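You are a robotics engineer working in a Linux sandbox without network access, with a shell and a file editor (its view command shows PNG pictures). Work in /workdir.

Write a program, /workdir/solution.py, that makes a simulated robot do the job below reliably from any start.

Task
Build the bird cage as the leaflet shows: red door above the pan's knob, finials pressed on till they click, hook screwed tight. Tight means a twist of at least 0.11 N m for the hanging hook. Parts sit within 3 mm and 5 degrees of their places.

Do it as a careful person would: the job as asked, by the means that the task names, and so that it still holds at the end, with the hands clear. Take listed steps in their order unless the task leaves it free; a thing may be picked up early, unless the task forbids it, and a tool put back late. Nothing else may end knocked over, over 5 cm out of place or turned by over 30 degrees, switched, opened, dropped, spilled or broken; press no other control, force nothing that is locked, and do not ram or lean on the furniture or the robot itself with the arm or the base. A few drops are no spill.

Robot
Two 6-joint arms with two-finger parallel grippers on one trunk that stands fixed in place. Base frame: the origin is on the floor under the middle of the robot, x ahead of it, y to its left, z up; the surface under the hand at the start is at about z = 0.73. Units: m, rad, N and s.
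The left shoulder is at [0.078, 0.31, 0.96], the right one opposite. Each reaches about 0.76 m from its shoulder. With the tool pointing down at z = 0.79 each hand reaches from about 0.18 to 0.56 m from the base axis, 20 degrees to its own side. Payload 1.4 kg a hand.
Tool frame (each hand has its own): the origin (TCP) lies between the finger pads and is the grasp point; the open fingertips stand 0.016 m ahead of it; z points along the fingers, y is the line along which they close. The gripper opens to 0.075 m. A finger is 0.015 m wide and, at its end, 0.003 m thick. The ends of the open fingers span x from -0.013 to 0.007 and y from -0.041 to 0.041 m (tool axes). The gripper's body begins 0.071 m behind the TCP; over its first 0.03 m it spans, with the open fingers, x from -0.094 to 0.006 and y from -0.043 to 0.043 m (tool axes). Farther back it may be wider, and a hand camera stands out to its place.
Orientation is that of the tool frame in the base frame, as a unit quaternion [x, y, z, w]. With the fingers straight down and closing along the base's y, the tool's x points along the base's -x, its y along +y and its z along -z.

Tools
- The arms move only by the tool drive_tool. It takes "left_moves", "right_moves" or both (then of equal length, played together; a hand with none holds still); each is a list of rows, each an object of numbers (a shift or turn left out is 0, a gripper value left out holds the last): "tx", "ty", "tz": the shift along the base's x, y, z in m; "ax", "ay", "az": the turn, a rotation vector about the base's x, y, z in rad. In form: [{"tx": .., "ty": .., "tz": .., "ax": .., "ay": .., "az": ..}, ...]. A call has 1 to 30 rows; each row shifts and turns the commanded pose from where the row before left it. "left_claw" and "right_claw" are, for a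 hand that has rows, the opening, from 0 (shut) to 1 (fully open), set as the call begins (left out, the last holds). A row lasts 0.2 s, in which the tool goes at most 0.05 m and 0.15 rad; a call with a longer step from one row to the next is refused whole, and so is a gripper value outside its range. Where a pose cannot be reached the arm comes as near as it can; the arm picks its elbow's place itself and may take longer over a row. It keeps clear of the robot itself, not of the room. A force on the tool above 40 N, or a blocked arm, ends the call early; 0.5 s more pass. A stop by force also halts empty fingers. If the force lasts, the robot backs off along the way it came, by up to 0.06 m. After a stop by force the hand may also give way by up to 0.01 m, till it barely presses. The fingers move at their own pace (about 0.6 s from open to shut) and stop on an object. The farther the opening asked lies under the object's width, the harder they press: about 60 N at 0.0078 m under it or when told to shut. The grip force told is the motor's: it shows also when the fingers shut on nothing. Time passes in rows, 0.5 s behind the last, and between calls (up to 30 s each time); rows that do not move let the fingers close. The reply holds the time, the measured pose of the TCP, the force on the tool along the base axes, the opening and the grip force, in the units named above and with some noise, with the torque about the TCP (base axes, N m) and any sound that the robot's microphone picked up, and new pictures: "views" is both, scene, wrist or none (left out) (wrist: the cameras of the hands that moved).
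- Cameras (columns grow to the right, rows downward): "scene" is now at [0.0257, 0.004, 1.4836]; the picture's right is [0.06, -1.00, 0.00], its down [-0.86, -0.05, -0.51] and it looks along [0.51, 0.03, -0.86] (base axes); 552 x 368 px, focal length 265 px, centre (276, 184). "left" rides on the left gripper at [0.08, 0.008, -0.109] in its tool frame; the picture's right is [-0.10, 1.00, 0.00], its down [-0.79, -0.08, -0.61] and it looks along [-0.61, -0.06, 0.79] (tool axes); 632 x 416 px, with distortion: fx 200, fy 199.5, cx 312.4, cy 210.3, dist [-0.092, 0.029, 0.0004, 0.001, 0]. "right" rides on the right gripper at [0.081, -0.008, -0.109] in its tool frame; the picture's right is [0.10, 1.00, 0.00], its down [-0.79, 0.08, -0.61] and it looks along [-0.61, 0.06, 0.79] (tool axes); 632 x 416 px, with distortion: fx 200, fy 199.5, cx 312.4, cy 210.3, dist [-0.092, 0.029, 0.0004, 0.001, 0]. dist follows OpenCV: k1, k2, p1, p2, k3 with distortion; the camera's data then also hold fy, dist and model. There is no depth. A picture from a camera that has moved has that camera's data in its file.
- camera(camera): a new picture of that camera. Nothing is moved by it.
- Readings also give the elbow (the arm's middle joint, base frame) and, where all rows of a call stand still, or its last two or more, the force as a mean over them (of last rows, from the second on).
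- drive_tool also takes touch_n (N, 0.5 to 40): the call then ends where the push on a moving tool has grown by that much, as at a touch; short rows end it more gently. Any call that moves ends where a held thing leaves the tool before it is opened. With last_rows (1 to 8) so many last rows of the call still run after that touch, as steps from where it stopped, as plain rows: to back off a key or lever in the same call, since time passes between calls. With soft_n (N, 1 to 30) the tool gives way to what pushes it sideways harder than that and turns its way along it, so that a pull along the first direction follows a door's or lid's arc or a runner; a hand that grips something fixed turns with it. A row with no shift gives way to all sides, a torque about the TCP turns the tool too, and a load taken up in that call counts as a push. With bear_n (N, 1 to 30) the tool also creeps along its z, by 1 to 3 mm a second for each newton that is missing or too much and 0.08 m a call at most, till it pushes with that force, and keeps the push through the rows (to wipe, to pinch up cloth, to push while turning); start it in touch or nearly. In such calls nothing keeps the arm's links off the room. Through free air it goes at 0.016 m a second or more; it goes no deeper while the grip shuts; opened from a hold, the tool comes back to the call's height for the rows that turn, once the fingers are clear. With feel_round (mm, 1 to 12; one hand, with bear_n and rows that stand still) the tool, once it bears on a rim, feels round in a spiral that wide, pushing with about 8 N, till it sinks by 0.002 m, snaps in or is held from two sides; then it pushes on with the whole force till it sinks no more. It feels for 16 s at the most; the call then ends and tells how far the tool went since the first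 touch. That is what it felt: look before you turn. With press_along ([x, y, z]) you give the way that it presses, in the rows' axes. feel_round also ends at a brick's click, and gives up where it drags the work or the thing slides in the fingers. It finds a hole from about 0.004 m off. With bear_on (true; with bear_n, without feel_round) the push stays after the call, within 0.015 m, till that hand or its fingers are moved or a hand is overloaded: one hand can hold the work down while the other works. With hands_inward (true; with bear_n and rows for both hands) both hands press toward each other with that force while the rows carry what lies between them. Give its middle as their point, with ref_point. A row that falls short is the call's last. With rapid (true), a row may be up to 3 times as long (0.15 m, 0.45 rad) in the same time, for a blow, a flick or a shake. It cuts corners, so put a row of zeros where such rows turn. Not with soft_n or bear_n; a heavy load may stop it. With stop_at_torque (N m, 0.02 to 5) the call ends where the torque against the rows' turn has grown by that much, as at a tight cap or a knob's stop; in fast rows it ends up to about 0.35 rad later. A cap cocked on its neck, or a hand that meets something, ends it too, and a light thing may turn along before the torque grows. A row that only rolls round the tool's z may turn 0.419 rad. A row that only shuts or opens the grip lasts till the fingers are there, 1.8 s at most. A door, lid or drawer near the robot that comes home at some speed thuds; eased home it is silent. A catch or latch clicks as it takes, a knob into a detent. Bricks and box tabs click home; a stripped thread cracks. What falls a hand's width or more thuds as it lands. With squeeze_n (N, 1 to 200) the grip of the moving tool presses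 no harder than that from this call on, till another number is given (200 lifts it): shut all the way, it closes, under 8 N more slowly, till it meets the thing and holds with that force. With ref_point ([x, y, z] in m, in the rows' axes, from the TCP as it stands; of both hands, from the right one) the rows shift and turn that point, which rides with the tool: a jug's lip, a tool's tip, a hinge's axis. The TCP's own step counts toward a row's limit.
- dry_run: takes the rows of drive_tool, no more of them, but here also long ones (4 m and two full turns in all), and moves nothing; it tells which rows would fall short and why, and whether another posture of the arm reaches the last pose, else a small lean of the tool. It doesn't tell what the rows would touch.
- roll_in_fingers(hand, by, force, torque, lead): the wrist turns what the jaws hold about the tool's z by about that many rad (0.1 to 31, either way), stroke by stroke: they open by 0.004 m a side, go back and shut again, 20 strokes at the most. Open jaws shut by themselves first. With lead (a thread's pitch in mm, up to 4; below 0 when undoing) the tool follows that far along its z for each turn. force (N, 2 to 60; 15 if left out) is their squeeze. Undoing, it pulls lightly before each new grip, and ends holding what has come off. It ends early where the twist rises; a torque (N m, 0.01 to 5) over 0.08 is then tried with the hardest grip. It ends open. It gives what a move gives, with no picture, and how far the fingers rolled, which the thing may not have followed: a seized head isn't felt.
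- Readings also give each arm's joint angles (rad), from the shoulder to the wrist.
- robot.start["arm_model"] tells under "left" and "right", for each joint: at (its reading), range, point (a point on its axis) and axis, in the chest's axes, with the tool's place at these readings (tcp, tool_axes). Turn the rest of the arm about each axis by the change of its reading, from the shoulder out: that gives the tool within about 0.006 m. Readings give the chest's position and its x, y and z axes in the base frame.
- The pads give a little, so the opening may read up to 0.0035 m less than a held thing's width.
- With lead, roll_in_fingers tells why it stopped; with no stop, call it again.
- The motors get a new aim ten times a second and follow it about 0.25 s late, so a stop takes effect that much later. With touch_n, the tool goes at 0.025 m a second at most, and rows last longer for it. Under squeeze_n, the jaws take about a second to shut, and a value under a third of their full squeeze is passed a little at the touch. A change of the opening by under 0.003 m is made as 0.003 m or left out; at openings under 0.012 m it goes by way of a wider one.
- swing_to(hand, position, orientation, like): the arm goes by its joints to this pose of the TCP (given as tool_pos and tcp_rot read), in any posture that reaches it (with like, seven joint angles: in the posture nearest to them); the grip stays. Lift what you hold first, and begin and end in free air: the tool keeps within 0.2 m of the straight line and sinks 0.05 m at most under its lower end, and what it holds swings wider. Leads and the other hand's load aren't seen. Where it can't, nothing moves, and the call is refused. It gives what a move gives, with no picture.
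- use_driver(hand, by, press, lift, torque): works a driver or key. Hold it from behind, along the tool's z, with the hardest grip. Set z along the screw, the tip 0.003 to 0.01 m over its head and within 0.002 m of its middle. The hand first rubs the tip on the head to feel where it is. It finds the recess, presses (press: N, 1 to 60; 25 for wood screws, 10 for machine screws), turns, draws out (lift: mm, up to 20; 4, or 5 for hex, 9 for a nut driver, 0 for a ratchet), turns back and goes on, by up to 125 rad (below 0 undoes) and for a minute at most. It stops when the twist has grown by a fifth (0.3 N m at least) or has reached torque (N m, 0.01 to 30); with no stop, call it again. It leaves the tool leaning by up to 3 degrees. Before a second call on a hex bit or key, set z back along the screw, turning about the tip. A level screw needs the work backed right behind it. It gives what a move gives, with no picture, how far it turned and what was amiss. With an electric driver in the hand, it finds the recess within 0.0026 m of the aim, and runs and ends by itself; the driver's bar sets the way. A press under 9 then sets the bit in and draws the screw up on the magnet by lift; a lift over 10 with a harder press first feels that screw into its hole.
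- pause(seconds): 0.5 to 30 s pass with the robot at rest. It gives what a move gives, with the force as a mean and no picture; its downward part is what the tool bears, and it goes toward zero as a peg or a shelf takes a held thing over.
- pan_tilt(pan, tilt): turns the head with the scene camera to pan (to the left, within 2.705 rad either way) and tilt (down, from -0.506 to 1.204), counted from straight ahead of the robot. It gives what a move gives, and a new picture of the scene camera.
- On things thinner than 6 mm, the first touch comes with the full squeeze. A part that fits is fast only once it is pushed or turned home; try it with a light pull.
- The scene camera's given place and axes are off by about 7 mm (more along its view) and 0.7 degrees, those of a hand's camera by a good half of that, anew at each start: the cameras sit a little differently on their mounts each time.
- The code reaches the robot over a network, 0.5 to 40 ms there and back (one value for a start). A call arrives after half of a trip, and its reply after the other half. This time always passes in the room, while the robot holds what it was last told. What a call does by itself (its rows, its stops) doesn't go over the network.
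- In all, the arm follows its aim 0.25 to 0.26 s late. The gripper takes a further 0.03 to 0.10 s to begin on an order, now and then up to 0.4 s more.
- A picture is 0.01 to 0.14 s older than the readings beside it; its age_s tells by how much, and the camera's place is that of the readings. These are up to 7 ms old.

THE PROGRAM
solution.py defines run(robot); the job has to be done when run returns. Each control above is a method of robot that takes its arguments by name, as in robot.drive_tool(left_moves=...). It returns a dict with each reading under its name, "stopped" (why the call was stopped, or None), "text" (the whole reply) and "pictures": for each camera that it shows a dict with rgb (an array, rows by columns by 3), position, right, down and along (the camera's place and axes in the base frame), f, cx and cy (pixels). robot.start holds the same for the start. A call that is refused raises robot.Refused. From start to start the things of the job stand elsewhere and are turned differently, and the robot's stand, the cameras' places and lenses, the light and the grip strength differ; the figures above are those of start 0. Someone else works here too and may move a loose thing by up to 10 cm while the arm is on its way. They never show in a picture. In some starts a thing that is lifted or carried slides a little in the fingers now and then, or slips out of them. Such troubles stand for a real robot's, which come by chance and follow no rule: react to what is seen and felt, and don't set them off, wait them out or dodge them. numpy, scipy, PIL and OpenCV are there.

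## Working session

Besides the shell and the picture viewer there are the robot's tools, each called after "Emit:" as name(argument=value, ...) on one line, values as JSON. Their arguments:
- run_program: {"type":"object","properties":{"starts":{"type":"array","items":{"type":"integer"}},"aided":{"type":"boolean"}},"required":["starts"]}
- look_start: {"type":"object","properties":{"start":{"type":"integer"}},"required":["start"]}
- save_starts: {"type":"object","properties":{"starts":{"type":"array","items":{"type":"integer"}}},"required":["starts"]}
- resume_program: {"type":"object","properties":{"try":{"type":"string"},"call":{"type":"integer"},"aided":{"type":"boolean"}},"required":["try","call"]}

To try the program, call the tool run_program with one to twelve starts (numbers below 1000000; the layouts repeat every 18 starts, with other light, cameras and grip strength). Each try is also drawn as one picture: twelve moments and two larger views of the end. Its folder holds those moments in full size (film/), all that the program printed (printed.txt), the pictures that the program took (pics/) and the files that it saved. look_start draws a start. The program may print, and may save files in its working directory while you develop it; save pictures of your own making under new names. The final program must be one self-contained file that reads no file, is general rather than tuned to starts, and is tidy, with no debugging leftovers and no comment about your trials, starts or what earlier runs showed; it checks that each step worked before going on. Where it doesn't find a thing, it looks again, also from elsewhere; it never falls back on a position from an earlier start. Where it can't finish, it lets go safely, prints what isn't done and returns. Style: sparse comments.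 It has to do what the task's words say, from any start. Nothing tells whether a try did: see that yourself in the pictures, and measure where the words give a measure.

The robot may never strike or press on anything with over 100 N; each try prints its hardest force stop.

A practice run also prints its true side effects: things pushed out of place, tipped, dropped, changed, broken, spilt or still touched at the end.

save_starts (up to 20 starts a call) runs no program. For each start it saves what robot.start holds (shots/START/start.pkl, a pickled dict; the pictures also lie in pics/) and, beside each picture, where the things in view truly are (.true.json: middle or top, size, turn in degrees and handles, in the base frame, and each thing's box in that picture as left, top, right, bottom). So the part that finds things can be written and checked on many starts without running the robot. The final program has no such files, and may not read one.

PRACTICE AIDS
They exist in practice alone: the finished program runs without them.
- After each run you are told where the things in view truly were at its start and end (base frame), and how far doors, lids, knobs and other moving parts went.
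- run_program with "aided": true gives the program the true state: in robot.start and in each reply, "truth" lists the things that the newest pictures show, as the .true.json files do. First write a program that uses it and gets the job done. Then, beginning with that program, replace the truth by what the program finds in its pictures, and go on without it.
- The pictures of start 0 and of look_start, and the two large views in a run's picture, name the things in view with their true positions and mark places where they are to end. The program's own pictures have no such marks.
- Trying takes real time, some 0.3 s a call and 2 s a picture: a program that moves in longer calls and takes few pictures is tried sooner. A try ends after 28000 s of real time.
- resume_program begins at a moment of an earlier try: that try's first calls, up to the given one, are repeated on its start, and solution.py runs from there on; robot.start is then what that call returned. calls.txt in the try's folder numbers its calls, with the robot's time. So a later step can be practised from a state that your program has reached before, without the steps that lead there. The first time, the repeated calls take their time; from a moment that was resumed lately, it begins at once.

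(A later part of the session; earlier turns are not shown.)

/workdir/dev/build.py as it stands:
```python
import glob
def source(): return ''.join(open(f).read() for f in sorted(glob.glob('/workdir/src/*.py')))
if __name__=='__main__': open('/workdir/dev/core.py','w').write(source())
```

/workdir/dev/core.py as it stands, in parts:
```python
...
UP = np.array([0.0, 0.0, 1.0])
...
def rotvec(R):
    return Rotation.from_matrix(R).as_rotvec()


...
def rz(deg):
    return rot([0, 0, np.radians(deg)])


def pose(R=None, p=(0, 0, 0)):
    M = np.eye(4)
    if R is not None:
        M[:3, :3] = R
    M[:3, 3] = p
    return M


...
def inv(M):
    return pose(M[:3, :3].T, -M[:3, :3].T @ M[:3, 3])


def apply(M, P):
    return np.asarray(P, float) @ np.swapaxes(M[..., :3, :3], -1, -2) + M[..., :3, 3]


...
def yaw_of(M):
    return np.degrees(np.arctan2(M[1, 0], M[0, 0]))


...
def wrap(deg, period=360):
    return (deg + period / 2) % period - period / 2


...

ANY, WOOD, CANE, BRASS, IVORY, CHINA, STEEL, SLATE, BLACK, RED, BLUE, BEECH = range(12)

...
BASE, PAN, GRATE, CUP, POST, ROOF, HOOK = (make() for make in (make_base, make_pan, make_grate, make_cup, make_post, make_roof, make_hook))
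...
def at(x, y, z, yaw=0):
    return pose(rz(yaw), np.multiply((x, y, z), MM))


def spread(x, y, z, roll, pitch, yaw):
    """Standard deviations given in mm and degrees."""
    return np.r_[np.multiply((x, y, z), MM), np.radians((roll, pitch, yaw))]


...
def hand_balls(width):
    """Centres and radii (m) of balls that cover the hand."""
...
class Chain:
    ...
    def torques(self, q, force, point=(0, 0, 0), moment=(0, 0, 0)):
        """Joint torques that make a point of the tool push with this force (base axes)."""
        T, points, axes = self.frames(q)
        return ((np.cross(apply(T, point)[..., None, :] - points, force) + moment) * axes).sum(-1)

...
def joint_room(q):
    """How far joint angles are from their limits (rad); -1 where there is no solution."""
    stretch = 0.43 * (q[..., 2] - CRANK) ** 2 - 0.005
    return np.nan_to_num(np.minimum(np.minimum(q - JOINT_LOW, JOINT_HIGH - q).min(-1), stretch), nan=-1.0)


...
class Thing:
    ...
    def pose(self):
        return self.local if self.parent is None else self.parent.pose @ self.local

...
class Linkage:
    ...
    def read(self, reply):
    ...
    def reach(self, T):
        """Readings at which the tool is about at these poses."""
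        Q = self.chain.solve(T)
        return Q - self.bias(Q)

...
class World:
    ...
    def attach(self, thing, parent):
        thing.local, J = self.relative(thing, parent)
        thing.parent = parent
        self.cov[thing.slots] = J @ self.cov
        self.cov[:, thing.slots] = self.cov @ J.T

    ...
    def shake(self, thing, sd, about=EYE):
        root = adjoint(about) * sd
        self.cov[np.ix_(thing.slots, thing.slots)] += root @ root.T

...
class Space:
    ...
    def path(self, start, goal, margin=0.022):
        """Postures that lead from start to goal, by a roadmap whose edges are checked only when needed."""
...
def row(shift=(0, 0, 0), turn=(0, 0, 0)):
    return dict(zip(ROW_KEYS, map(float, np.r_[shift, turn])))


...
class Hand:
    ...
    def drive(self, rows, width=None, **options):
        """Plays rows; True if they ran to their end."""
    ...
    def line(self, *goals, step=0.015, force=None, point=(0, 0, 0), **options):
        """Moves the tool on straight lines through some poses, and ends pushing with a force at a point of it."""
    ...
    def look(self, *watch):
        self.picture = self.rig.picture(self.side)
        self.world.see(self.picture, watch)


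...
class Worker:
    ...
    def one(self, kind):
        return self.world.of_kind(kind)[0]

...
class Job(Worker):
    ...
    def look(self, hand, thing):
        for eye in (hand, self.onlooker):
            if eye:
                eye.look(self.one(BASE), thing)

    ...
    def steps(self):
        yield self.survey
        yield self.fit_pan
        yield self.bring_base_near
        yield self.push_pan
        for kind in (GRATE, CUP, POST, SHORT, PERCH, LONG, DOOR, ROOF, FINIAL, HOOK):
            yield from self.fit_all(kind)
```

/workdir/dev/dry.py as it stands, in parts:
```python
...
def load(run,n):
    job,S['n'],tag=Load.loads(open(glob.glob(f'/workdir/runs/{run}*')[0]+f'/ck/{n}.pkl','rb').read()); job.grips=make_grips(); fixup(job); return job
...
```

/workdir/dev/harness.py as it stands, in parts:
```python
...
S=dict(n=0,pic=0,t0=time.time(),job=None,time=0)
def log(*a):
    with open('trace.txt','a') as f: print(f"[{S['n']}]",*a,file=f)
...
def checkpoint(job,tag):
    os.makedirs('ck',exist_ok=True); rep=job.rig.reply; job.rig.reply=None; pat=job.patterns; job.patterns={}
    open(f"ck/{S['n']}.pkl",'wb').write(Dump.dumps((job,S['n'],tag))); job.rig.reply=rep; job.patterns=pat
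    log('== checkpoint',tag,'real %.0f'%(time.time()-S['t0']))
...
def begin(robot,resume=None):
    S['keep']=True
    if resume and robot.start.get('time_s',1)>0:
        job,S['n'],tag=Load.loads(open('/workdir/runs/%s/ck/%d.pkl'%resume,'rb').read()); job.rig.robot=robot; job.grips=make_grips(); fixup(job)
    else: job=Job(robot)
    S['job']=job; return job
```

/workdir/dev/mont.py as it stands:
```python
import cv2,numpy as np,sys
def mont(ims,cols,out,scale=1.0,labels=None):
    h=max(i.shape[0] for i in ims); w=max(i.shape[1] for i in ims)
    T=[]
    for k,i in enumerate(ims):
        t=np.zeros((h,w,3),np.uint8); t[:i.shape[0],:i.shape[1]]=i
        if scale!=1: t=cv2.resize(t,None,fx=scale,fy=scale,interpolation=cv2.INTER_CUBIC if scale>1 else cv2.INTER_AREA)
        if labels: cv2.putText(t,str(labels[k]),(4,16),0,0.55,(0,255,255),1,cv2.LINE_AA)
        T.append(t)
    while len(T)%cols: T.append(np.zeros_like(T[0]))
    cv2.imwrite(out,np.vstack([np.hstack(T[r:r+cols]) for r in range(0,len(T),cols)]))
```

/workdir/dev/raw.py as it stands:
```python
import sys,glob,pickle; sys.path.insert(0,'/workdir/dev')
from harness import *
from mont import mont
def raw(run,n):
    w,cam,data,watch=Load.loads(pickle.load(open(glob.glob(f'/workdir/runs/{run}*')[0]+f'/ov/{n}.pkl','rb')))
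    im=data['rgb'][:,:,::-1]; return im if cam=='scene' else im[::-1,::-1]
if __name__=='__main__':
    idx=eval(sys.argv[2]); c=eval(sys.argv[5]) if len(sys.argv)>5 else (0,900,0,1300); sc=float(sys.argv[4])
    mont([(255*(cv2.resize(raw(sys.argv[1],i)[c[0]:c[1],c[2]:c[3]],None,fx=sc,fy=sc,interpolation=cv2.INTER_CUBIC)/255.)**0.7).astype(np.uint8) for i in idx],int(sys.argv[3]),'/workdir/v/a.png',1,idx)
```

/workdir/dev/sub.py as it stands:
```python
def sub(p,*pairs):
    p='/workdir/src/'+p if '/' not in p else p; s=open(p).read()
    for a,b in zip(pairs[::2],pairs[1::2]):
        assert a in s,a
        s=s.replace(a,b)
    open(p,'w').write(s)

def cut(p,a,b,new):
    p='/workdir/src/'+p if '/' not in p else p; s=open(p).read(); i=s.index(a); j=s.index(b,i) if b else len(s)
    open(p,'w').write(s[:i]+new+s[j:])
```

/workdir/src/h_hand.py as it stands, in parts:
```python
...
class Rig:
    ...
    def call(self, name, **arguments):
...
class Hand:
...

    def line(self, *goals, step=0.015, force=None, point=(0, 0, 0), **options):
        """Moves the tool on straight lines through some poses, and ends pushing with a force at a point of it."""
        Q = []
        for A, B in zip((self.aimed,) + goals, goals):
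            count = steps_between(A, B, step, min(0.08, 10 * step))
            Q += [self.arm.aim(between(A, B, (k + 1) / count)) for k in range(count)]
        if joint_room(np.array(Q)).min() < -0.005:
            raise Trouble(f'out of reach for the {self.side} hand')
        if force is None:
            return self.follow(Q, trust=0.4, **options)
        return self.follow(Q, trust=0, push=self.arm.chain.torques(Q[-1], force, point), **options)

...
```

```bash
cd /workdir && cat > dev/exp.py <<'E'
def tr():
    return [(t.get('middle'),t.get('turn')) if isinstance(t,dict) else t for t in S.get('truth',[]) if 'hook' in str(t)]
def experiment(job):
    thing,choice=job.state; hand=choice.hand; roof=job.one(ROOF); base=job.one(BASE); world=job.world
    def rel(): return inv(roof.pose)@thing.pose
    def tell(tag): log(tag,rel()[:3,3]*1000,'yaw %.0f'%yaw_of(rel()),np.degrees(rotvec(rel()[:3,:3]@rz(-yaw_of(rel())))),'F',hand.force,'M',hand.torque*100,[t for t in S.get('truth',[]) if 'hook' in str(t)])
    y0=yaw_of(rel())
    def tool(h,yaw): return roof.pose@at(0,0,h,yaw)@inv(thing.local)
    hand.line(tool(63,y0),step=0.008); hand.look(thing,roof); tell('hover')
    hand.line(tool(55,y0),step=0.003,force=-1*UP); hand.look(thing,roof); tell('dip')
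    hand.line(tool(52,y0),step=0.003,force=-2*UP); hand.look(thing,roof); tell('dip2')
    for k in range(4):
        h=rel()[2,3]*1000
        hand.line(*[tool(h,y0-30*k-a) for a in (15,30)],force=-2*UP,stop_at_torque=0.1); hand.look(thing,roof); tell('turned')
    h=rel()[2,3]*1000
    hand.line(tool(h,y0-120),force=2*UP); hand.look(thing,roof); tell('pull')
    hand.line(tool(h,y0-120),force=0*UP); 
    for k in range(2):
        G=inv(thing.local); world.attach(thing,roof); hand.arm.load=0
        hand.drive([row()],width=0.048); hand.look(roof,thing); tell('open')
        A=thing.pose; B=(140,40)[k]
        hand.line(*[A@pose(rz(a))@G for a in np.linspace(0,B,8)[1:]]); hand.look(roof,thing); tell('back')
        hand.drive([row()],width=0,squeeze_n=10); world.attach(thing,hand.arm); y0=yaw_of(rel()); h=rel()[2,3]*1000
        hand.line(*[tool(h,y0-a) for a in np.linspace(0,B,8)[1:]],force=-1*UP,stop_at_torque=0.1); hand.look(thing,roof); tell('turned')
    checkpoint(job,'exp')
E
cat > solution.py <<'E'
import sys
sys.path.insert(0,'/workdir/dev')
from harness import *
CFG=eval(open('/workdir/dev/cfg.txt').read())
def run(robot):
    job=begin(robot,CFG.get('resume'))
    try:
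        if CFG.get('exp'):
            exec(open('/workdir/dev/exp.py').read(),globals()); return experiment(job)
        for k,step in enumerate(job.steps()):
            if k<getattr(job,'k',0): continue
            if k>=CFG.get('stop',99): break
            step(); job.k=k+1; checkpoint(job,f'step {k} done')
    except Exception:
        log(traceback.format_exc()); print(traceback.format_exc()[-400:])
E
echo "dict(exp=1,resume=('014_start22',554))" > dev/cfg.txt; python3 dev/build.py
```

```text
(no output)
```

Emit:
resume_program(try="014_start22", call=554, aided=true)

```text
start 22: the program ran to its end; ended at 871 s after 33 calls; force stops 0; side effects: cage hook is still touched; picture: runs/015_start22/film.png
truly, at the start (base frame, m): cage base middle [0.544, 0.032, 0.753], turned -90.0 degrees; sliding pan middle [0.356, 0.019, 0.739], turned -1.0 degrees; floor grate middle [0.343, -0.203, 0.739], turned 78.0 degrees; feed cup middle [0.492, -0.453, 0.745], turned 63.0 degrees; feed cup middle [0.326, -0.435, 0.745], turned -89.0 degrees; grooved post middle [0.32, 0.407, 0.832], turned -98.0 degrees; grooved post middle [0.313, 0.356, 0.832], turned -98.0 degrees; grooved post middle [0.306, 0.304, 0.832], turned -98.0 degrees; grooved post middle [0.3, 0.253, 0.832], turned -98.0 degrees; door panel middle [0.574, 0.471, 0.807], turned -1.0 degrees; plain long panel middle [0.573, 0.419, 0.807], turned -1.0 degrees; short panel middle [0.572, 0.373, 0.807], turned -1.0 degrees; short panel middle [0.571, 0.321, 0.807], turned -1.0 degrees; perch middle [0.588, 0.231, 0.751], turned -113.0 degrees; perch middle [0.572, 0.194, 0.751], turned -113.0 degrees; cage roof middle [0.546, -0.223, 0.759], turned -81.0 degrees
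truly, at the end (base frame, m): cage base middle [0.382, 0.01, 0.753], turned -86.0 degrees; sliding pan middle [0.357, 0.01, 0.747], turned -86.0 degrees; floor grate middle [0.381, 0.01, 0.776], turned 94.0 degrees; grooved post middle [0.306, 0.096, 0.84], turned 94.0 degrees; grooved post middle [0.318, -0.084, 0.84], turned 94.0 degrees; door panel middle [0.312, 0.007, 0.845], turned -86.0 degrees; short panel middle [0.387, -0.073, 0.845], turned 4.0 degrees; cage roof middle [0.382, 0.011, 0.945], turned -86.0 degrees; finial middle [0.458, -0.075, 0.94], turned 35.0 degrees; finial middle [0.446, 0.105, 0.94], turned -41.0 degrees; finial middle [0.318, -0.084, 0.94], turned 49.0 degrees; finial middle [0.306, 0.096, 0.94], turned 64.0 degrees; hanging hook middle [0.381, 0.011, 0.999], turned 140.0 degrees; perch rest middle [0.58, 0.211, 0.74], turned -113.0 degrees; corner post block middle [0.31, 0.33, 0.749], turned -97.0 degrees
```

```bash
cd /workdir && sed -e "s/'name': 'hanging hook',//; s/'size.*'turn/'turn/; s/stops so far: 1//" runs/015_start22/trace.txt | grep -v "see " | cut -c1-250
```

```text
[555] drive_tool r 5  t 821.9 F [1.3, 1.4, -0.5] w 25.0 
[556] hover [-0.   0.9 61.9] yaw -15 [ 0.1  0.2 -0. ] F [ 1.3  1.4 -0.5] M [-2. -1.  5.] [{ 'centre': [0.38, 0.011, 1.008], 'size': [0.033, 0.026, 0.059], 'yaw': 79.0, 'tilt': 0, 'foot_top_z': [0.978, 1.037]}]
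[557] drive_tool r 4  t 823.5 F [-0.2, 0.0, 2.3] w 25.0 
[558] dip [ 0.2  1.3 58.4] yaw -15 [-0.  -0.4  0. ] F [-0.2  0.   2.3] M [-2.  1. -2.] [{ 'centre': [0.38, 0.011, 1.004], 'size': [0.033, 0.026, 0.059], 'yaw': 79.0, 'tilt': 1, 'foot_top_z': [0.975, 1.034]}]
[559] drive_tool r 3  t 824.8 F [0.9, 0.1, 4.6] w 25.0 
[560] dip2 [ 0.5  1.4 58.2] yaw -15 [-0.4 -0.9 -0. ] F [0.9 0.1 4.6] M [-2.  2.  0.] [{ 'centre': [0.38, 0.011, 1.004], 'size': [0.033, 0.026, 0.059], 'yaw': 79.0, 'tilt': 1, 'foot_top_z': [0.975, 1.034]}]
[561] drive_tool r 9 {'stop_at_torque': 0.1} t 827.4 F [0.0, 1.0, -0.1] w 25.0 
[562] turned [-0.9  0.4 53.6] yaw -45 [ 0.5  0.4 -0. ] F [ 0.   1.  -0.1] M [13. -9.  0.] [{ 'centre': [0.382, 0.01, 1.0], 'size': [0.033, 0.026, 0.059], 'yaw': 49.0, 'tilt': 0, 'foot_top_z': [0.97, 1.029]}]
[563] drive_tool r 9 {'stop_at_torque': 0.1} t 829.9 F [-1.2, -1.5, 1.2] w 25.0 
[564] turned [-0.3  0.7 53.4] yaw -75 [ 0.2 -0.  -0. ] F [-1.2 -1.5  1.2] M [11. -2.  1.] [{ 'centre': [0.382, 0.011, 1.0], 'size': [0.033, 0.026, 0.059], 'yaw': 19.0, 'tilt': 0, 'foot_top_z': [0.97, 1.029]}]
[565] drive_tool r 9 {'stop_at_torque': 0.1} t 832.5 F [0.6, -0.5, -0.1] w 25.0 
[566] turned [ 0.4  0.7 53.4] yaw -106 [ 0.1 -0.1 -0. ] F [ 0.6 -0.5 -0.1] M [20.  3.  7.] [{ 'centre': [0.381, 0.011, 0.999], 'size': [0.033, 0.026, 0.059], 'yaw': -11.0, 'tilt': 0, 'foot_top_z': [0.97, 1.029]}]
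[567] drive_tool r 9 {'stop_at_torque': 0.1} t 835.1 F [0.1, -0.8, 0.8] w 25.0 
[568] turned [ 1.   0.6 53.5] yaw -136 [-0.  -0.1 -0. ] F [ 0.1 -0.8  0.8] M [ 2.  6. -1.] [{ 'centre': [0.381, 0.011, 0.999], 'size': [0.033, 0.026, 0.059], 'yaw': -41.0, 'tilt': 0, 'foot_top_z': [0.97, 1.029]}]
[569] drive_tool r 2  t 836.3 F [0.2, -1.3, -4.5] w 25.0 
[570] pull [ 0.5  0.4 53.4] yaw -136 [-0.2 -0.   0. ] F [ 0.2 -1.3 -4.5] M [16.  1.  0.] [{ 'centre': [0.382, 0.012, 1.0], 'size': [0.033, 0.026, 0.059], 'yaw': -41.0, 'tilt': 0, 'foot_top_z': [0.97, 1.029]}]
[571] drive_tool r 2  t 837.5 F [-0.7, -1.7, -2.1] w 25.0 
[572] drive_tool r 1 {'right_claw': 0.64} t 838.4 F [-0.8, -1.6, -0.1] w 47.9 
[573] open [ 0.1  1.4 53.2] yaw -135 [-0.1  0.1 -0. ] F [-0.8 -1.6 -0.1] M [6. 3. 0.] [{ 'centre': [0.382, 0.011, 0.999], 'size': [0.033, 0.026, 0.059], 'yaw': -41.0, 'tilt': 0, 'foot_top_z': [0.97, 1.029]}]
[574] drive_tool r 30  t 845.2 F [-0.8, -0.7, -0.4] w 47.9 
[575] drive_tool r 6  t 846.9 F [-0.7, -0.3, -0.3] w 47.9 
[576] back [-0.5  0.1 52.9] yaw -136 [-0.1  0.1  0. ] F [-0.7 -0.3 -0.3] M [-2.  0. -3.] [{ 'centre': [0.382, 0.011, 0.999], 'size': [0.033, 0.026, 0.059], 'yaw': -41.0, 'tilt': 0, 'foot_top_z': [0.97, 1.029]}]
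[577] drive_tool r 1 {'squeeze_n': 10, 'right_claw': 0.0} t 849.5 F [-0.9, -0.5, 0.7] w 25.2 
[578] drive_tool r 30 {'stop_at_torque': 0.1} t 856.8 F [-0.9, -0.8, -0.1] w 25.4 
[579] drive_tool r 6 {'stop_at_torque': 0.1} t 858.5 F [-0.9, -0.1, 0.4] w 25.4 
[580] turned [ 0.2  0.6 52.4] yaw 85 [0.1 0.4 0. ] F [-0.9 -0.1  0.4] M [-4.  3.  0.] [{ 'centre': [0.382, 0.011, 0.999], 'size': [0.033, 0.026, 0.059], 'yaw': 180.0, 'tilt': 0, 'foot_top_z': [0.97, 1.028]}]
[581] drive_tool r 1 {'right_claw': 0.64} t 859.9 F [-1.2, -0.5, 0.1] w 48.3 
[582] open [ 0.1  0.3 52.4] yaw 85 [0.1 0.3 0. ] F [-1.2 -0.5  0.1] M [-3.  1.  4.] [{ 'centre': [0.381, 0.011, 0.999], 'size': [0.033, 0.026, 0.059], 'yaw': 180.0, 'tilt': 0, 'foot_top_z': [0.97, 1.028]}]
[583] drive_tool r 15  t 863.7 F [0.9, 2.6, 0.2] w 48.3 
[584] back [-0.   0.1 52.4] yaw 85 [0.3 0.3 0. ] F [0.9 2.6 0.2] M [-1.  2.  0.] [{ 'centre': [0.381, 0.011, 0.999], 'size': [0.033, 0.026, 0.059], 'yaw': 180.0, 'tilt': 0, 'foot_top_z': [0.97, 1.028]}]
[585] drive_tool r 1 {'squeeze_n': 10, 'right_claw': 0.0} t 866.3 F [0.5, 0.6, -0.3] w 25.2 
[586] drive_tool r 15 {'stop_at_torque': 0.1} t 870.6 F [-0.1, -1.2, -0.8] w 25.0 
[587] turned [ 0.3  0.3 52.4] yaw 45 [ 0.5 -0.2  0. ] F [-0.1 -1.2 -0.8] M [-3. -4.  5.] [{ 'centre': [0.381, 0.011, 0.999], 'size': [0.033, 0.026, 0.059], 'yaw': 140.0, 'tilt': 0, 'foot_top_z': [0.969, 1.028]}]
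[587] == checkpoint exp real 139
```

```bash
cd /workdir && cat > dev/exp.py <<'E'
def experiment(job):
    thing,choice=job.state; hand=choice.hand; roof=job.one(ROOF); base=job.one(BASE); world=job.world
    def rel(): return inv(roof.pose)@thing.pose
    def tell(tag): log(tag,rel()[:3,3]*1000,'yaw %.0f'%yaw_of(rel()),np.degrees(rotvec(rel()[:3,:3]@rz(-yaw_of(rel())))),'F',hand.force,'M',hand.torque*100,[(t['yaw'],t['foot_top_z']) for t in S.get('truth',[]) if 'hook' in str(t)])
    G=inv(choice.frame)@choice.pose
    def tool(h,yaw): return roof.pose@at(0,0,h+9,yaw)@G
    def arc(h,a,b): return [tool(h,y) for y in np.linspace(a,b,8)[1:]]
    def heading(): return yaw_of(inv(roof.pose)@hand.pose@inv(G))
    yaws=heading()+np.arange(-180,181,5); ok=joint_room(hand.arm.reach(np.array([tool(50,y) for y in yaws])))>0.06
    k=36
    while ok[k+1]: k+=1
    j=36
    while ok[j-1]: j-=1
    yaws=yaws[j:k+1]; log(yaws[0],yaws[-1])
    hand.line(hand.pose,force=0*UP)
    for n in range(26):
        world.attach(thing,roof); hand.arm.load=0
        hand.drive([row()],width=0.046); hand.look(roof,thing); tell('open')
        h=rel()[2,3]*1000
        y=yaws[np.abs(wrap(yaws-yaw_of(rel()),180))<33][-1]
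        hand.line(*arc(h,yaws[0],y),turn=0.13)
        hand.drive([row()],width=0,squeeze_n=10); world.attach(thing,hand.arm); world.shake(thing,spread(0.5,0.5,0.5,0.5,0.5,2))
        done=hand.line(*arc(h,y,yaws[0]),force=-0.5*UP,stop_at_torque=0.1,turn=0.13 if h>48.5 else 0.06); tell('turned %s %.0f'%(done,y-yaws[0]))
        if not done:
            r=job.rig.call('pause',seconds=0.5); log(r['right_torque']); hand.look(roof,thing); tell('stopped'); break
    checkpoint(job,'exp')
E
python3 - <<'E'
import sys; sys.path.insert(0,'/workdir/dev')
from sub import *
sub('h_hand.py',"def line(self, *goals, step=0.015, force=None,","def line(self, *goals, step=0.015, turn=0.08, force=None,","min(0.08, 10 * step)","min(turn, 10 * step)")
E
echo "dict(exp=1,resume=('015_start22',587))" > dev/cfg.txt; python3 dev/build.py
```

```text
(no output)
```

Emit:
resume_program(try="015_start22", call=587, aided=true)

```text
start 22: the program ran to its end; ended at 1031 s after 68 calls; force stops 0; side effects: cage roof is still touched; cage hook is still touched; picture: runs/016_start22/film.png
truly, at the start (base frame, m): cage base middle [0.544, 0.032, 0.753], turned -90.0 degrees; sliding pan middle [0.356, 0.019, 0.739], turned -1.0 degrees; floor grate middle [0.343, -0.203, 0.739], turned 78.0 degrees; feed cup middle [0.492, -0.453, 0.745], turned 63.0 degrees; feed cup middle [0.326, -0.435, 0.745], turned -89.0 degrees; grooved post middle [0.32, 0.407, 0.832], turned -98.0 degrees; grooved post middle [0.313, 0.356, 0.832], turned -98.0 degrees; grooved post middle [0.306, 0.304, 0.832], turned -98.0 degrees; grooved post middle [0.3, 0.253, 0.832], turned -98.0 degrees; door panel middle [0.574, 0.471, 0.807], turned -1.0 degrees; plain long panel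 middle [0.573, 0.419, 0.807], turned -1.0 degrees; short panel middle [0.572, 0.373, 0.807], turned -1.0 degrees; short panel middle [0.571, 0.321, 0.807], turned -1.0 degrees; perch middle [0.588, 0.231, 0.751], turned -113.0 degrees; perch middle [0.572, 0.194, 0.751], turned -113.0 degrees; cage roof middle [0.546, -0.223, 0.759], turned -81.0 degrees
truly, at the end (base frame, m): cage base middle [0.382, 0.01, 0.753], turned -86.0 degrees; sliding pan middle [0.357, 0.01, 0.747], turned -86.0 degrees; floor grate middle [0.381, 0.01, 0.776], turned 94.0 degrees; grooved post middle [0.306, 0.096, 0.84], turned 94.0 degrees; grooved post middle [0.318, -0.084, 0.84], turned 94.0 degrees; door panel middle [0.312, 0.007, 0.845], turned -86.0 degrees; short panel middle [0.387, -0.073, 0.845], turned 4.0 degrees; cage roof middle [0.381, 0.011, 0.946], turned -86.0 degrees; finial middle [0.458, -0.074, 0.94], turned 35.0 degrees; finial middle [0.446, 0.105, 0.94], turned -41.0 degrees; finial middle [0.318, -0.084, 0.94], turned 49.0 degrees; finial middle [0.306, 0.096, 0.94], turned 64.0 degrees; hanging hook middle [0.381, 0.011, 0.995], turned 140.0 degrees; perch rest middle [0.58, 0.211, 0.74], turned -113.0 degrees; corner post block middle [0.31, 0.33, 0.749], turned -97.0 degrees
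```

```bash
cd /workdir && sed -e "s/stops so far: 1//" runs/016_start22/trace.txt | grep -v "see " | grep -v "drive_tool r [0-9]*  t\|right_claw" | cut -c1-220
```

```text
[587] -125.91597683379756 29.084023166202442
[590] open [-0.1  0.3 52.5] yaw 45 [ 0.6 -0.2  0. ] F [-0.9  0.3  0.5] M [-2. -1.  1.] [(140.0, [0.969, 1.028])]
[593] drive_tool r 22 {'stop_at_torque': 0.1} t 885.1 F [-0.5, -1.4, 0.3] w 25.4 
[593] turned True 155 [ 2.5 -0.8 52.6] yaw -110 [-0.5  0.   0. ] F [-0.5 -1.4  0.3] M [3. 0. 4.] [(-15.0, [0.969, 1.028])]
[595] open [ 0.2 -0.2 52.1] yaw -110 [-0.8  0.1  0. ] F [-0.6  0.6  0.6] M [ 2.  0. -1.] [(-15.0, [0.969, 1.028])]
[598] drive_tool r 8 {'stop_at_torque': 0.1} t 893.9 F [-0.3, 0.3, 0.5] w 25.4 
[598] turned True 45 [ 1.1  0.9 51.6] yaw -155 [-0.3  0.3  0. ] F [-0.3  0.3  0.5] M [-9.  6. -2.] [(-61.0, [0.969, 1.028])]
[600] open [ 0.2  0.2 52.1] yaw -155 [-0.5  0.3  0. ] F [-0.5 -0.5 -0.6] M [2. 0. 3.] [(-61.0, [0.969, 1.028])]
[603] drive_tool r 23 {'stop_at_torque': 0.1} t 908.0 F [0.7, 0.1, -0.5] w 25.6 
[603] turned True 155 [ 2.6 -0.  52. ] yaw 49 [ 0.5 -0.1  0. ] F [ 0.7  0.1 -0.5] M [-7.  7.  0.] [(143.0, [0.969, 1.027])]
[605] open [ 0.3  0.3 51.6] yaw 49 [ 0.5 -0.1  0. ] F [-0.6 -0.8 -1.7] M [ 4. -3. -2.] [(144.0, [0.968, 1.027])]
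[608] drive_tool r 23 {'stop_at_torque': 0.1} t 921.7 F [1.2, -0.4, 0.3] w 25.2 
[608] turned True 155 [ 1.9 -1.5 51.9] yaw -106 [-0.7 -0.2  0. ] F [ 1.2 -0.4  0.3] M [-9.  9.  7.] [(-12.0, [0.968, 1.027])]
[610] open [ 0.2 -0.6 51.1] yaw -105 [-0.9 -0.1  0. ] F [ 0.3 -0.9 -0.1] M [-1. -2.  4.] [(-12.0, [0.968, 1.027])]
[613] drive_tool r 8 {'stop_at_torque': 0.1} t 929.4 F [-0.6, -1.0, 0.0] w 25.2 
[613] turned True 50 [ 0.7 -0.  50.6] yaw -155 [-0.7  0.4  0. ] F [-0.6 -1.   0. ] M [-8.  7.  4.] [(-62.0, [0.968, 1.027])]
[615] open [-0.1 -0.1 50.8] yaw -156 [-0.7  0.5  0. ] F [0.1 0.2 0.7] M [ 2.  0. -2.] [(-62.0, [0.968, 1.027])]
[618] drive_tool r 22 {'stop_at_torque': 0.1} t 943.3 F [-0.4, -1.2, -0.1] w 25.6 
[618] turned True 155 [ 1.  -0.8 50.7] yaw 49 [ 0.8 -0.3  0. ] F [-0.4 -1.2 -0.1] M [-3. 11.  2.] [(143.0, [0.968, 1.026])]
[620] open [-0.3 -0.1 50.4] yaw 49 [ 0.7 -0.3  0. ] F [ 0.9 -1.  -0.2] M [0. 0. 0.] [(143.0, [0.967, 1.026])]
[623] drive_tool r 23 {'stop_at_torque': 0.1} t 958.7 F [-0.6, -1.7, -0.8] w 25.4 
[623] turned True 155 [ 1.3 -1.2 50.6] yaw -107 [-0.6 -0.3  0. ] F [-0.6 -1.7 -0.8] M [4. 2. 2.] [(-13.0, [0.967, 1.026])]
[625] open [ 0.3  0.3 50.3] yaw -107 [-0.4 -0.3  0. ] F [-0.2 -0.2 -0.8] M [1. 2. 1.] [(-13.0, [0.967, 1.026])]
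[628] drive_tool r 8 {'stop_at_torque': 0.1} t 967.3 F [-0.8, -1.4, 0.9] w 25.4 
[628] turned True 50 [ 0.7 -0.  50. ] yaw -156 [-0.5 -0.   0. ] F [-0.8 -1.4  0.9] M [-13.   5.   4.] [(-62.0, [0.967, 1.026])]
[630] open [-0.2 -0.1 49.9] yaw -157 [-0.5  0.2  0. ] F [-0.1 -1.6 -0.9] M [ 0.  3. -4.] [(-62.0, [0.967, 1.026])]
[633] drive_tool r 23 {'stop_at_torque': 0.1} t 982.1 F [0.8, 0.0, 0.4] w 25.6 
[633] turned True 155 [ 0.5 -0.1 50.1] yaw 48 [0.7 0.1 0. ] F [0.8 0.  0.4] M [-10.   4.   3.] [(142.0, [0.967, 1.025])]
[635] open [-0.4  0.  49.4] yaw 48 [0.7 0.1 0. ] F [0.1 0.7 0.1] M [0. 1. 3.] [(142.0, [0.966, 1.025])]
[638] drive_tool r 22 {'stop_at_torque': 0.1} t 997.9 F [1.0, -0.4, -0.3] w 25.4 
[638] turned True 155 [ 0.8  0.2 49.7] yaw -107 [-0.4 -0.5  0. ] F [ 1.  -0.4 -0.3] M [-11.   5.   2.] [(-13.0, [0.966, 1.025])]
[640] open [ 0.3 -0.3 49. ] yaw -107 [-0.4 -0.5  0. ] F [-0.5 -0.5 -0.5] M [-1. -1.  4.] [(-12.0, [0.966, 1.025])]
[643] drive_tool r 8 {'stop_at_torque': 0.1} t 1007.2 F [-1.7, -2.2, -0.3] w 25.4 
[643] turned True 50 [ 2.3  0.2 48.8] yaw -156 [-0.5 -0.1  0. ] F [-1.7 -2.2 -0.3] M [5. 4. 0.] [(-61.0, [0.966, 1.025])]
[645] open [ 0.4 -0.3 48.8] yaw -156 [-0.6  0.1  0. ] F [-0.2 -0.1 -0.3] M [1. 1. 0.] [(-61.0, [0.966, 1.025])]
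[648] drive_tool r 22 {'stop_at_torque': 0.1} t 1020.5 F [-0.2, -0.9, 0.1] w 25.8 
[648] turned True 155 [ 1.6  0.3 48.9] yaw 49 [0.6 0.1 0. ] F [-0.2 -0.9  0.1] M [-12.   9.   2.] [(144.0, [0.965, 1.024])]
[650] open [ 0.2  0.4 48.5] yaw 49 [0.5 0.1 0. ] F [ 0.7 -1.1  0. ] M [ 2. -1.  2.] [(144.0, [0.965, 1.024])]
[653] drive_tool r 30 {'stop_at_torque': 0.1} t 1030.1 F [-1.9, -0.6, -0.8] w 25.4  stopped in row 3 (right hand): the torque grew by the amount asked; the commanded pose is now the measured one
[653] turned False 155 [-1.1  0.6 48.2] yaw 44 [-0.   0.7 -0. ] F [-1.9 -0.6 -0.8] M [ 6. -4. -5.] [(140.0, [0.965, 1.024])]
[654] pause r 0 {'seconds': 0.5} t 1031.1 F [-0.9, -1.8, -0.8] w 25.4 
[654] [0.03, -0.05, -0.01]
[655] stopped [-1.1  0.8 48.2] yaw 42 [-0.5  0.7 -0. ] F [-1.9 -0.6 -0.8] M [ 6. -4. -5.] [(140.0, [0.965, 1.024])]
[655] == checkpoint exp real 388
```

```bash
cd /workdir && python3 dev/raw.py 016 "[645,650,655]" 3 3.2 "(140,300,260,380)"; cat > dev/x1.py <<'E'
import sys; sys.path.insert(0,'/workdir/dev')
from dry import *
job=load('016',655)
h=job.hands['right']; P=apply(inv(job.one(ROOF).pose)@h.pose,hand_balls(h.arm.width)[:,:3]); print(P[np.argsort(P[:,2])[:6]]*1000)
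E
python3 dev/x1.py
```

```text
[[ -9.5  13.   51.9]
 [ -8.5  10.7  51.9]
 [  2.2 -13.7  51.9]
 [  3.2 -16.   51.9]
 [-12.6  11.5  54. ]
 [-11.7   9.3  54. ]]
```

View /workdir/v/a.png

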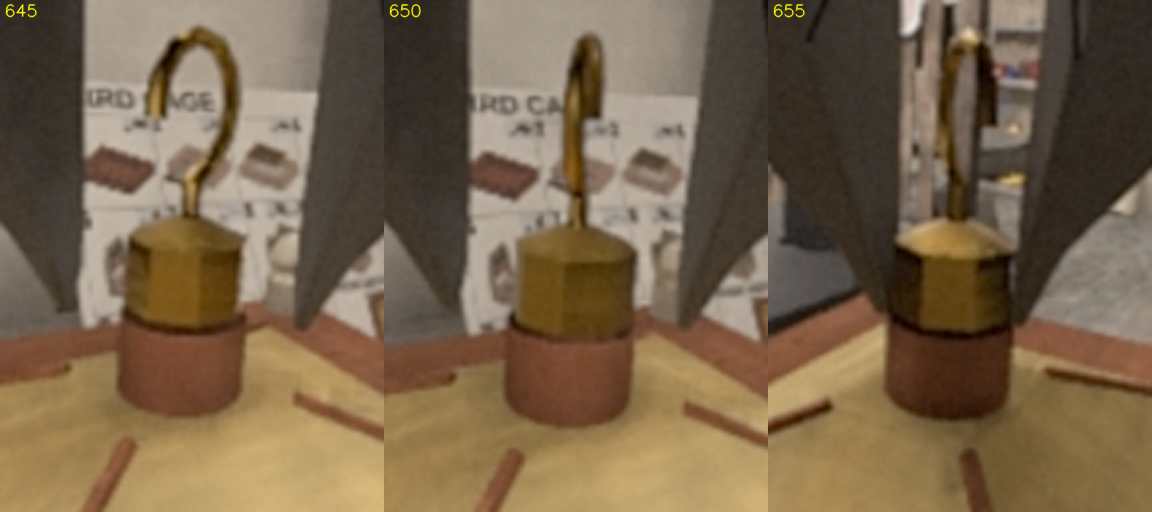

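```bash
cd /workdir && python3 - <<'E'
s=open('dev/exp.py').read()
s=s.replace("h+9,yaw","h+10.5,yaw").replace("range(26)","range(12)").replace("turn=0.13 if h>48.5 else 0.06","turn=0.06").replace("hand.line(*arc(h,yaws[0],y),turn=0.13)","hand.line(*arc(h,y0+wrap(heading()-y0),y),turn=0.13)").replace("    hand.line(hand.pose,force=0*UP)\n","    hand.line(hand.pose,force=0*UP); y0=yaws.mean(); stops=0\n")
s=s.replace("tell('stopped'); break","tell('stopped'); stops+=1; checkpoint(job,'stop')\n            if stops>2: break")
open('dev/exp.py','w').write(s)
E
echo "dict(exp=1,resume=('016_start22',655))" > dev/cfg.txt
```

```text
(no output)
```

Emit:
resume_program(try="016_start22", call=655, aided=true)

```text
start 22: the program ran to its end; ended at 1115 s after 39 calls; force stops 0; side effects: cage hook is still touched; picture: runs/017_start22/film.png
truly, at the start (base frame, m): cage base middle [0.544, 0.032, 0.753], turned -90.0 degrees; sliding pan middle [0.356, 0.019, 0.739], turned -1.0 degrees; floor grate middle [0.343, -0.203, 0.739], turned 78.0 degrees; feed cup middle [0.492, -0.453, 0.745], turned 63.0 degrees; feed cup middle [0.326, -0.435, 0.745], turned -89.0 degrees; grooved post middle [0.32, 0.407, 0.832], turned -98.0 degrees; grooved post middle [0.313, 0.356, 0.832], turned -98.0 degrees; grooved post middle [0.306, 0.304, 0.832], turned -98.0 degrees; grooved post middle [0.3, 0.253, 0.832], turned -98.0 degrees; door panel middle [0.574, 0.471, 0.807], turned -1.0 degrees; plain long panel middle [0.573, 0.419, 0.807], turned -1.0 degrees; short panel middle [0.572, 0.373, 0.807], turned -1.0 degrees; short panel middle [0.571, 0.321, 0.807], turned -1.0 degrees; perch middle [0.588, 0.231, 0.751], turned -113.0 degrees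; perch middle [0.572, 0.194, 0.751], turned -113.0 degrees; cage roof middle [0.546, -0.223, 0.759], turned -81.0 degrees
truly, at the end (base frame, m): cage base middle [0.382, 0.01, 0.753], turned -86.0 degrees; sliding pan middle [0.357, 0.01, 0.747], turned -86.0 degrees; floor grate middle [0.381, 0.01, 0.776], turned 94.0 degrees; grooved post middle [0.305, 0.095, 0.841], turned 94.0 degrees; grooved post middle [0.317, -0.084, 0.84], turned 94.0 degrees; door panel middle [0.311, 0.006, 0.845], turned -86.0 degrees; cage roof middle [0.381, 0.011, 0.946], turned -86.0 degrees; finial middle [0.458, -0.073, 0.94], turned 35.0 degrees; finial middle [0.445, 0.106, 0.94], turned -41.0 degrees; finial middle [0.317, -0.084, 0.94], turned 48.0 degrees; finial middle [0.304, 0.095, 0.94], turned 64.0 degrees; hanging hook middle [0.381, 0.011, 0.994], turned 66.0 degrees; perch rest middle [0.58, 0.211, 0.74], turned -113.0 degrees; corner post block middle [0.31, 0.33, 0.749], turned -97.0 degrees
```

```bash
cd /workdir && sed -e "s/stops so far: .//" runs/017_start22/trace.txt | grep -v "see " | grep -v "drive_tool r [0-9]*  t\|right_claw" | cut -c1-200
```

```text
[655] -126.4512545654359 28.54874543456409
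[658] open [-1.2  0.4 48.3] yaw 41 [-1.1  0.7  0. ] F [-0.5  0.3 -0.2] M [-4.  3.  2.] [(140.0, [0.965, 1.024])]
[661] drive_tool r 30 {'stop_at_torque': 0.1} t 1044.9 F [-1.3, -2.7, 0.2] w 25.4 
[662] drive_tool r 20 {'stop_at_torque': 0.1} t 1049.4 F [0.8, -1.6, -0.1] w 25.4 
[662] turned True 155 [ 1.9 -0.2 48.1] yaw -114 [ 1.1 -0.   0. ] F [ 0.8 -1.6 -0.1] M [-3.  1.  3.] [(-16.0, [0.965, 1.024])]
[664] open [ 0.3 -0.4 48.1] yaw -114 [1.1 0.2 0. ] F [-0.8 -0.3 -0.2] M [-2. -1.  2.] [(-15.0, [0.965, 1.024])]
[667] drive_tool r 15 {'stop_at_torque': 0.1} t 1060.0 F [0.5, 1.5, -0.1] w 25.4 
[667] turned True 45 [ 1.4 -0.3 47.8] yaw -159 [ 1.1 -0.9  0. ] F [ 0.5  1.5 -0.1] M [-11.   8.   2.] [(-61.0, [0.965, 1.024])]
[669] open [ 0.4 -0.4 47.9] yaw -157 [ 1.  -0.9  0. ] F [ 0.  -0.9 -0.5] M [2. 0. 2.] [(-61.0, [0.965, 1.024])]
[672] drive_tool r 30 {'stop_at_torque': 0.1} t 1075.5 F [-0.4, -1.2, -0.2] w 25.6 
[673] drive_tool r 20 {'stop_at_torque': 0.1} t 1080.0 F [0.0, -0.3, 0.2] w 25.6 
[673] turned True 155 [ 1.  -1.  47.9] yaw 48 [-1.4 -0.1  0. ] F [ 0.  -0.3  0.2] M [-8.  0.  1.] [(144.0, [0.964, 1.023])]
[675] open [-0.  -0.7 47.6] yaw 48 [-1.   0.3  0. ] F [ 0.5 -1.  -0.2] M [ 0. -2.  3.] [(144.0, [0.964, 1.023])]
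[678] drive_tool r 30 {'stop_at_torque': 0.1} t 1097.1 F [1.1, -0.3, -0.1] w 25.2  stopped in row 24 (right hand): the torque grew by the amount asked; the commanded pose is now the measured one
[678] turned False 155 [ 1.1 -0.1 47.8] yaw -22 [-0.2  1.3  0. ] F [ 1.1 -0.3 -0.1] M [9. 7. 0.] [(73.0, [0.964, 1.023])]
[679] pause r 0 {'seconds': 0.5} t 1098.1 F [1.0, 0.8, -0.7] w 25.2 
[679] [0.04, 0.06, 0.0]
[680] stopped [ 0.1 -0.3 47. ] yaw -21 [-0.1  1.   0. ] F [ 1.1 -0.3 -0.1] M [9. 7. 0.] [(73.0, [0.964, 1.023])]
[680] == checkpoint stop real 418
[682] open [-0.2 -0.  47.1] yaw -21 [0.  0.8 0. ] F [-0.1  0.8  0.8] M [-2.  2.  0.] [(73.0, [0.964, 1.023])]
[685] drive_tool r 30 {'stop_at_torque': 0.1} t 1105.8 F [-1.1, 0.6, -2.2] w 25.4  stopped in row 3 (right hand): the torque grew by the amount asked; the commanded pose is now the measured one
[685] turned False 135 [ 0.8  0.4 47.2] yaw -27 [-0.   0.7  0. ] F [-1.1  0.6 -2.2] M [ 4.  2. -4.] [(68.0, [0.964, 1.023])]
[686] pause r 0 {'seconds': 0.5} t 1106.8 F [-1.2, 0.1, -0.2] w 25.4 
[686] [-0.02, 0.04, -0.02]
[687] stopped [ 0.3  0.4 47.1] yaw -27 [-0.2  0.8  0. ] F [-1.1  0.6 -2.2] M [ 4.  2. -4.] [(68.0, [0.964, 1.023])]
[687] == checkpoint stop real 438
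[689] open [ 0.2  0.3 47.1] yaw -27 [-0.2  0.7  0. ] F [-0.2  0.3 -0.1] M [-6.  3.  2.] [(68.0, [0.964, 1.023])]
[692] drive_tool r 30 {'stop_at_torque': 0.1} t 1113.5 F [0.3, -0.2, -2.0] w 25.2  stopped in row 2 (right hand): the torque grew by the amount asked; the commanded pose is now the measured one
[692] turned False 130 [ 0.9  0.3 47.2] yaw -29 [-0.3  0.6  0. ] F [ 0.3 -0.2 -2. ] M [  3.  -1. -14.] [(66.0, [0.964, 1.023])]
[693] pause r 0 {'seconds': 0.5} t 1114.5 F [-0.7, -1.0, -1.0] w 25.2 
[693] [0.02, 0.03, -0.1]
[694] stopped [ 0.7  0.3 47.2] yaw -29 [-0.3  0.5  0. ] F [ 0.3 -0.2 -2. ] M [  3.  -1. -14.] [(66.0, [0.964, 1.023])]
[694] == checkpoint stop real 452
[694] == checkpoint exp real 452
```

```bash
cd /workdir && python3 - <<'E'
import sys; sys.path.insert(0,'/workdir/dev')
from sub import *
sub('h_hand.py',"force=None, point=(0, 0, 0), **options","force=None, point=(0, 0, 0), moment=(0, 0, 0), **options","torques(Q[-1], force, point)","torques(Q[-1], force, point, moment)")
s=open('dev/exp.py').read()
s=s[:s.index("    yaws=heading()")]+'''
    y=heading(); T=hand.pose
    for k in range(1,9):
        hand.line(tool(47,y-3*k),force=0*UP); r=job.rig.call('pause',seconds=0.5); hand.look(roof); log('cmd',3*k,'hand %.1f'%(y-heading()),r['right_torque'],r['right_force'],[(t['yaw']) for t in S.get('truth',[]) if 'hook' in str(t) or 'roof' in str(t)])
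    hand.line(hand.pose,force=0*UP)
    hand.drive([row()],width=0,squeeze_n=200); y=heading()
    for k in range(1,9):
        hand.line(tool(47,y-3*k),force=0*UP); r=job.rig.call('pause',seconds=0.5); hand.look(roof); log('cmd',3*k,'hand %.1f'%(y-heading()),r['right_torque'],r['right_force'],[(t['yaw']) for t in S.get('truth',[]) if 'hook' in str(t) or 'roof' in str(t)])
'''
open('dev/exp.py','w').write(s)
E
echo "dict(exp=1,resume=('017_start22',680))" > dev/cfg.txt; python3 dev/build.py
```

```text
(no output)
```

Emit:
resume_program(try="017_start22", call=680, aided=true)

```text
start 22: the program ran to its end; ended at 1136 s after 50 calls; force stops 0; side effects: cage hook is still touched; picture: runs/018_start22/film.png
truly, at the start (base frame, m): cage base middle [0.544, 0.032, 0.753], turned -90.0 degrees; sliding pan middle [0.356, 0.019, 0.739], turned -1.0 degrees; floor grate middle [0.343, -0.203, 0.739], turned 78.0 degrees; feed cup middle [0.492, -0.453, 0.745], turned 63.0 degrees; feed cup middle [0.326, -0.435, 0.745], turned -89.0 degrees; grooved post middle [0.32, 0.407, 0.832], turned -98.0 degrees; grooved post middle [0.313, 0.356, 0.832], turned -98.0 degrees; grooved post middle [0.306, 0.304, 0.832], turned -98.0 degrees; grooved post middle [0.3, 0.253, 0.832], turned -98.0 degrees; door panel middle [0.574, 0.471, 0.807], turned -1.0 degrees; plain long panel middle [0.573, 0.419, 0.807], turned -1.0 degrees; short panel middle [0.572, 0.373, 0.807], turned -1.0 degrees; short panel middle [0.571, 0.321, 0.807], turned -1.0 degrees; perch middle [0.588, 0.231, 0.751], turned -113.0 degrees; perch middle [0.572, 0.194, 0.751], turned -113.0 degrees; cage roof middle [0.546, -0.223, 0.759], turned -81.0 degrees
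truly, at the end (base frame, m): cage base middle [0.378, 0.012, 0.753], turned -89.0 degrees; sliding pan middle [0.354, 0.013, 0.747], turned -89.0 degrees; floor grate middle [0.378, 0.011, 0.776], turned 91.0 degrees; grooved post middle [0.307, 0.101, 0.841], turned 91.0 degrees; grooved post middle [0.309, -0.079, 0.841], turned 91.0 degrees; door panel middle [0.308, 0.011, 0.845], turned -89.0 degrees; short panel middle [0.379, -0.072, 0.845], turned 1.0 degrees; short panel middle [0.377, 0.096, 0.845], turned -179.0 degrees; cage roof middle [0.378, 0.012, 0.946], turned -90.0 degrees; finial middle [0.448, -0.078, 0.94], turned 32.0 degrees; finial middle [0.448, 0.103, 0.94], turned -44.0 degrees; finial middle [0.309, -0.078, 0.94], turned 46.0 degrees; finial middle [0.308, 0.102, 0.94], turned 61.0 degrees; hanging hook middle [0.378, 0.012, 0.994], turned 48.0 degrees; perch rest middle [0.58, 0.211, 0.74], turned -113.0 degrees; corner post block middle [0.31, 0.33, 0.749], turned -97.0 degrees
```

```bash
cd /workdir && sed -e "s/stops so far: .//" runs/018_start22/trace.txt | grep "cmd\|heard\|stopped" | cut -c1-200
```

```text
[683] cmd 3 hand 1.6 [-0.1, -0.05, 0.09] [0.3, 1.4, 0.4] [-87.0, 71.0]
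[686] cmd 6 hand 4.6 [-0.07, -0.05, 0.09] [-0.2, 0.6, -0.8] [-87.0, 68.0]
[689] cmd 9 hand 7.9 [0.02, -0.06, 0.1] [0.5, 0.1, 0.8] [-87.0, 66.0]
[692] cmd 12 hand 11.1 [0.01, 0.02, 0.14] [0.6, -0.2, -0.1] [-88.0, 65.0]
[695] cmd 15 hand 14.0 [0.02, 0.0, 0.12] [-0.6, -1.2, 0.1] [-88.0, 63.0]
[698] cmd 18 hand 17.0 [-0.02, 0.01, 0.12] [1.3, -0.4, 0.3] [-88.0, 61.0]
[701] cmd 21 hand 20.1 [0.0, 0.01, 0.16] [0.7, -0.1, 0.8] [-88.0, 59.0]
[704] cmd 24 hand 22.8 [-0.06, -0.07, 0.09] [0.1, -0.6, 0.5] [-88.0, 57.0]
[709] cmd 3 hand 1.8 [0.04, -0.02, 0.14] [-0.2, -0.1, -0.1] [-88.0, 56.0]
[712] cmd 6 hand 4.7 [-0.04, -0.05, 0.17] [-0.1, -2.0, 0.0] [-88.0, 53.0]
[715] cmd 9 hand 6.9 [0.13, 0.06, 0.43] [0.5, -1.7, 0.2] [-88.0, 51.0]
[718] cmd 12 hand 9.5 [0.05, 0.01, 0.48] [-1.0, -1.3, 0.0] [-88.0, 51.0]
[721] cmd 15 hand 9.0 [0.0, 0.0, 0.4] [-0.5, -1.5, 0.4] [-90.0, 48.0]
[724] cmd 18 hand 15.6 [-0.06, 0.01, 0.35] [0.7, -1.0, 0.3] [-90.0, 48.0]
[727] cmd 21 hand 19.1 [-0.01, 0.05, 0.33] [0.2, -1.0, -0.4] [-90.0, 48.0]
[730] cmd 24 hand 21.8 [0.07, 0.01, 0.32] [0.7, -1.5, 0.2] [-90.0, 48.0]
```

```bash
cd /workdir && cat dev/t.py; ls dev; ls runs/007_start20/ck; python3 - <<'E'
import cv2,numpy as np
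ims=[cv2.resize(cv2.imread(f'/workdir/shots/{s}/pics/000_scene.png')[70:290,60:470],None,fx=2.2,fy=2.2,interpolation=cv2.INTER_CUBIC) for s in (2,9)]
cv2.imwrite('/workdir/v/a.png',np.hstack(ims))
E
```

```text
import sys,pickle,time,json,glob,os
sys.path.insert(0,'/workdir/dev')
import build
open('/workdir/dev/core.py','w').write(build.source())
from core import *
from mont import mont
np.set_printoptions(suppress=True,linewidth=200,precision=2)
NAMES={'cage base':BASE,'sliding pan':PAN,'floor grate':GRATE,'cage roof':ROOF,'feed cup':CUP,'grooved post':POST,'door panel':DOOR,'plain long panel':LONG,'short panel':SHORT,'perch':PERCH}
def truth_parts(truth):
    P=[]
    for t in truth:
        k=NAMES.get(t['name']); c=np.array(t['centre']); R=rz(t['yaw']); z0=t['foot_top_z'][0]
        if k is None: continue
        M=pose(R,[*c[:2],z0])
        if k is PAN: M=M@shift(0,.0122,0.001)
        if k is SHORT: M=M@shift(0,-.006,0)
        if k is PERCH: M=pose(R@rz(90),c)
        P.append((k,M))
    return P
def shot(s):
    st=pickle.load(open(f'/workdir/shots/{s}/start.pkl','rb'))
    T={}
    for f in glob.glob(f'/workdir/shots/{s}/pics/*.true.json'):
        for t in json.load(open(f))['things']: T[t['name'],tuple(t['centre'])]=t
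    return st,truth_parts(T.values())
def draw(w,pic,raw,S=2,spacing=3):
    im=cv2.resize(raw[:,:,::-1],None,fx=S,fy=S,interpolation=cv2.INTER_CUBIC)
    im=(255*(im/255.)**0.8).astype(np.uint8)
    if w is not None:
        o=w.outline(pic,spacing)
        if len(o.uv):
            o.scan(4); a=o.agree(np.zeros(len(o.uv)))
            for uv,g in zip(o.uv,a):
                cv2.circle(im,tuple(np.round(((uv+.5)*S-.5)*8).astype(int)),5,(0,255,0) if g>.5 else (255,0,255),-1,cv2.LINE_AA,3)
    return im if pic.camera=='scene' else im[::-1,::-1].copy()
__pycache__
armfit.py
ba0.py
ba1.py
ba2.py
ba3.pkl
bashow.py
build.py
cfg.txt
core.py
crops.py
dims.py
dry.py
ex.py
exp.py
feas.py
feas2.py
finger0.py
finger1.py
fit_small.py
fric.py
fric2.py
harness.py
kin0.py
leaf.py
models0.py
mont.py
ortho.py
ortho2.py
ov.py
pick.py
raw.py
show.py
stiff.py
sub.py
t.py
te.py
tf.py
tp.py
x1.pyls: cannot access 'runs/007_start20/ck': No such file or directory
```

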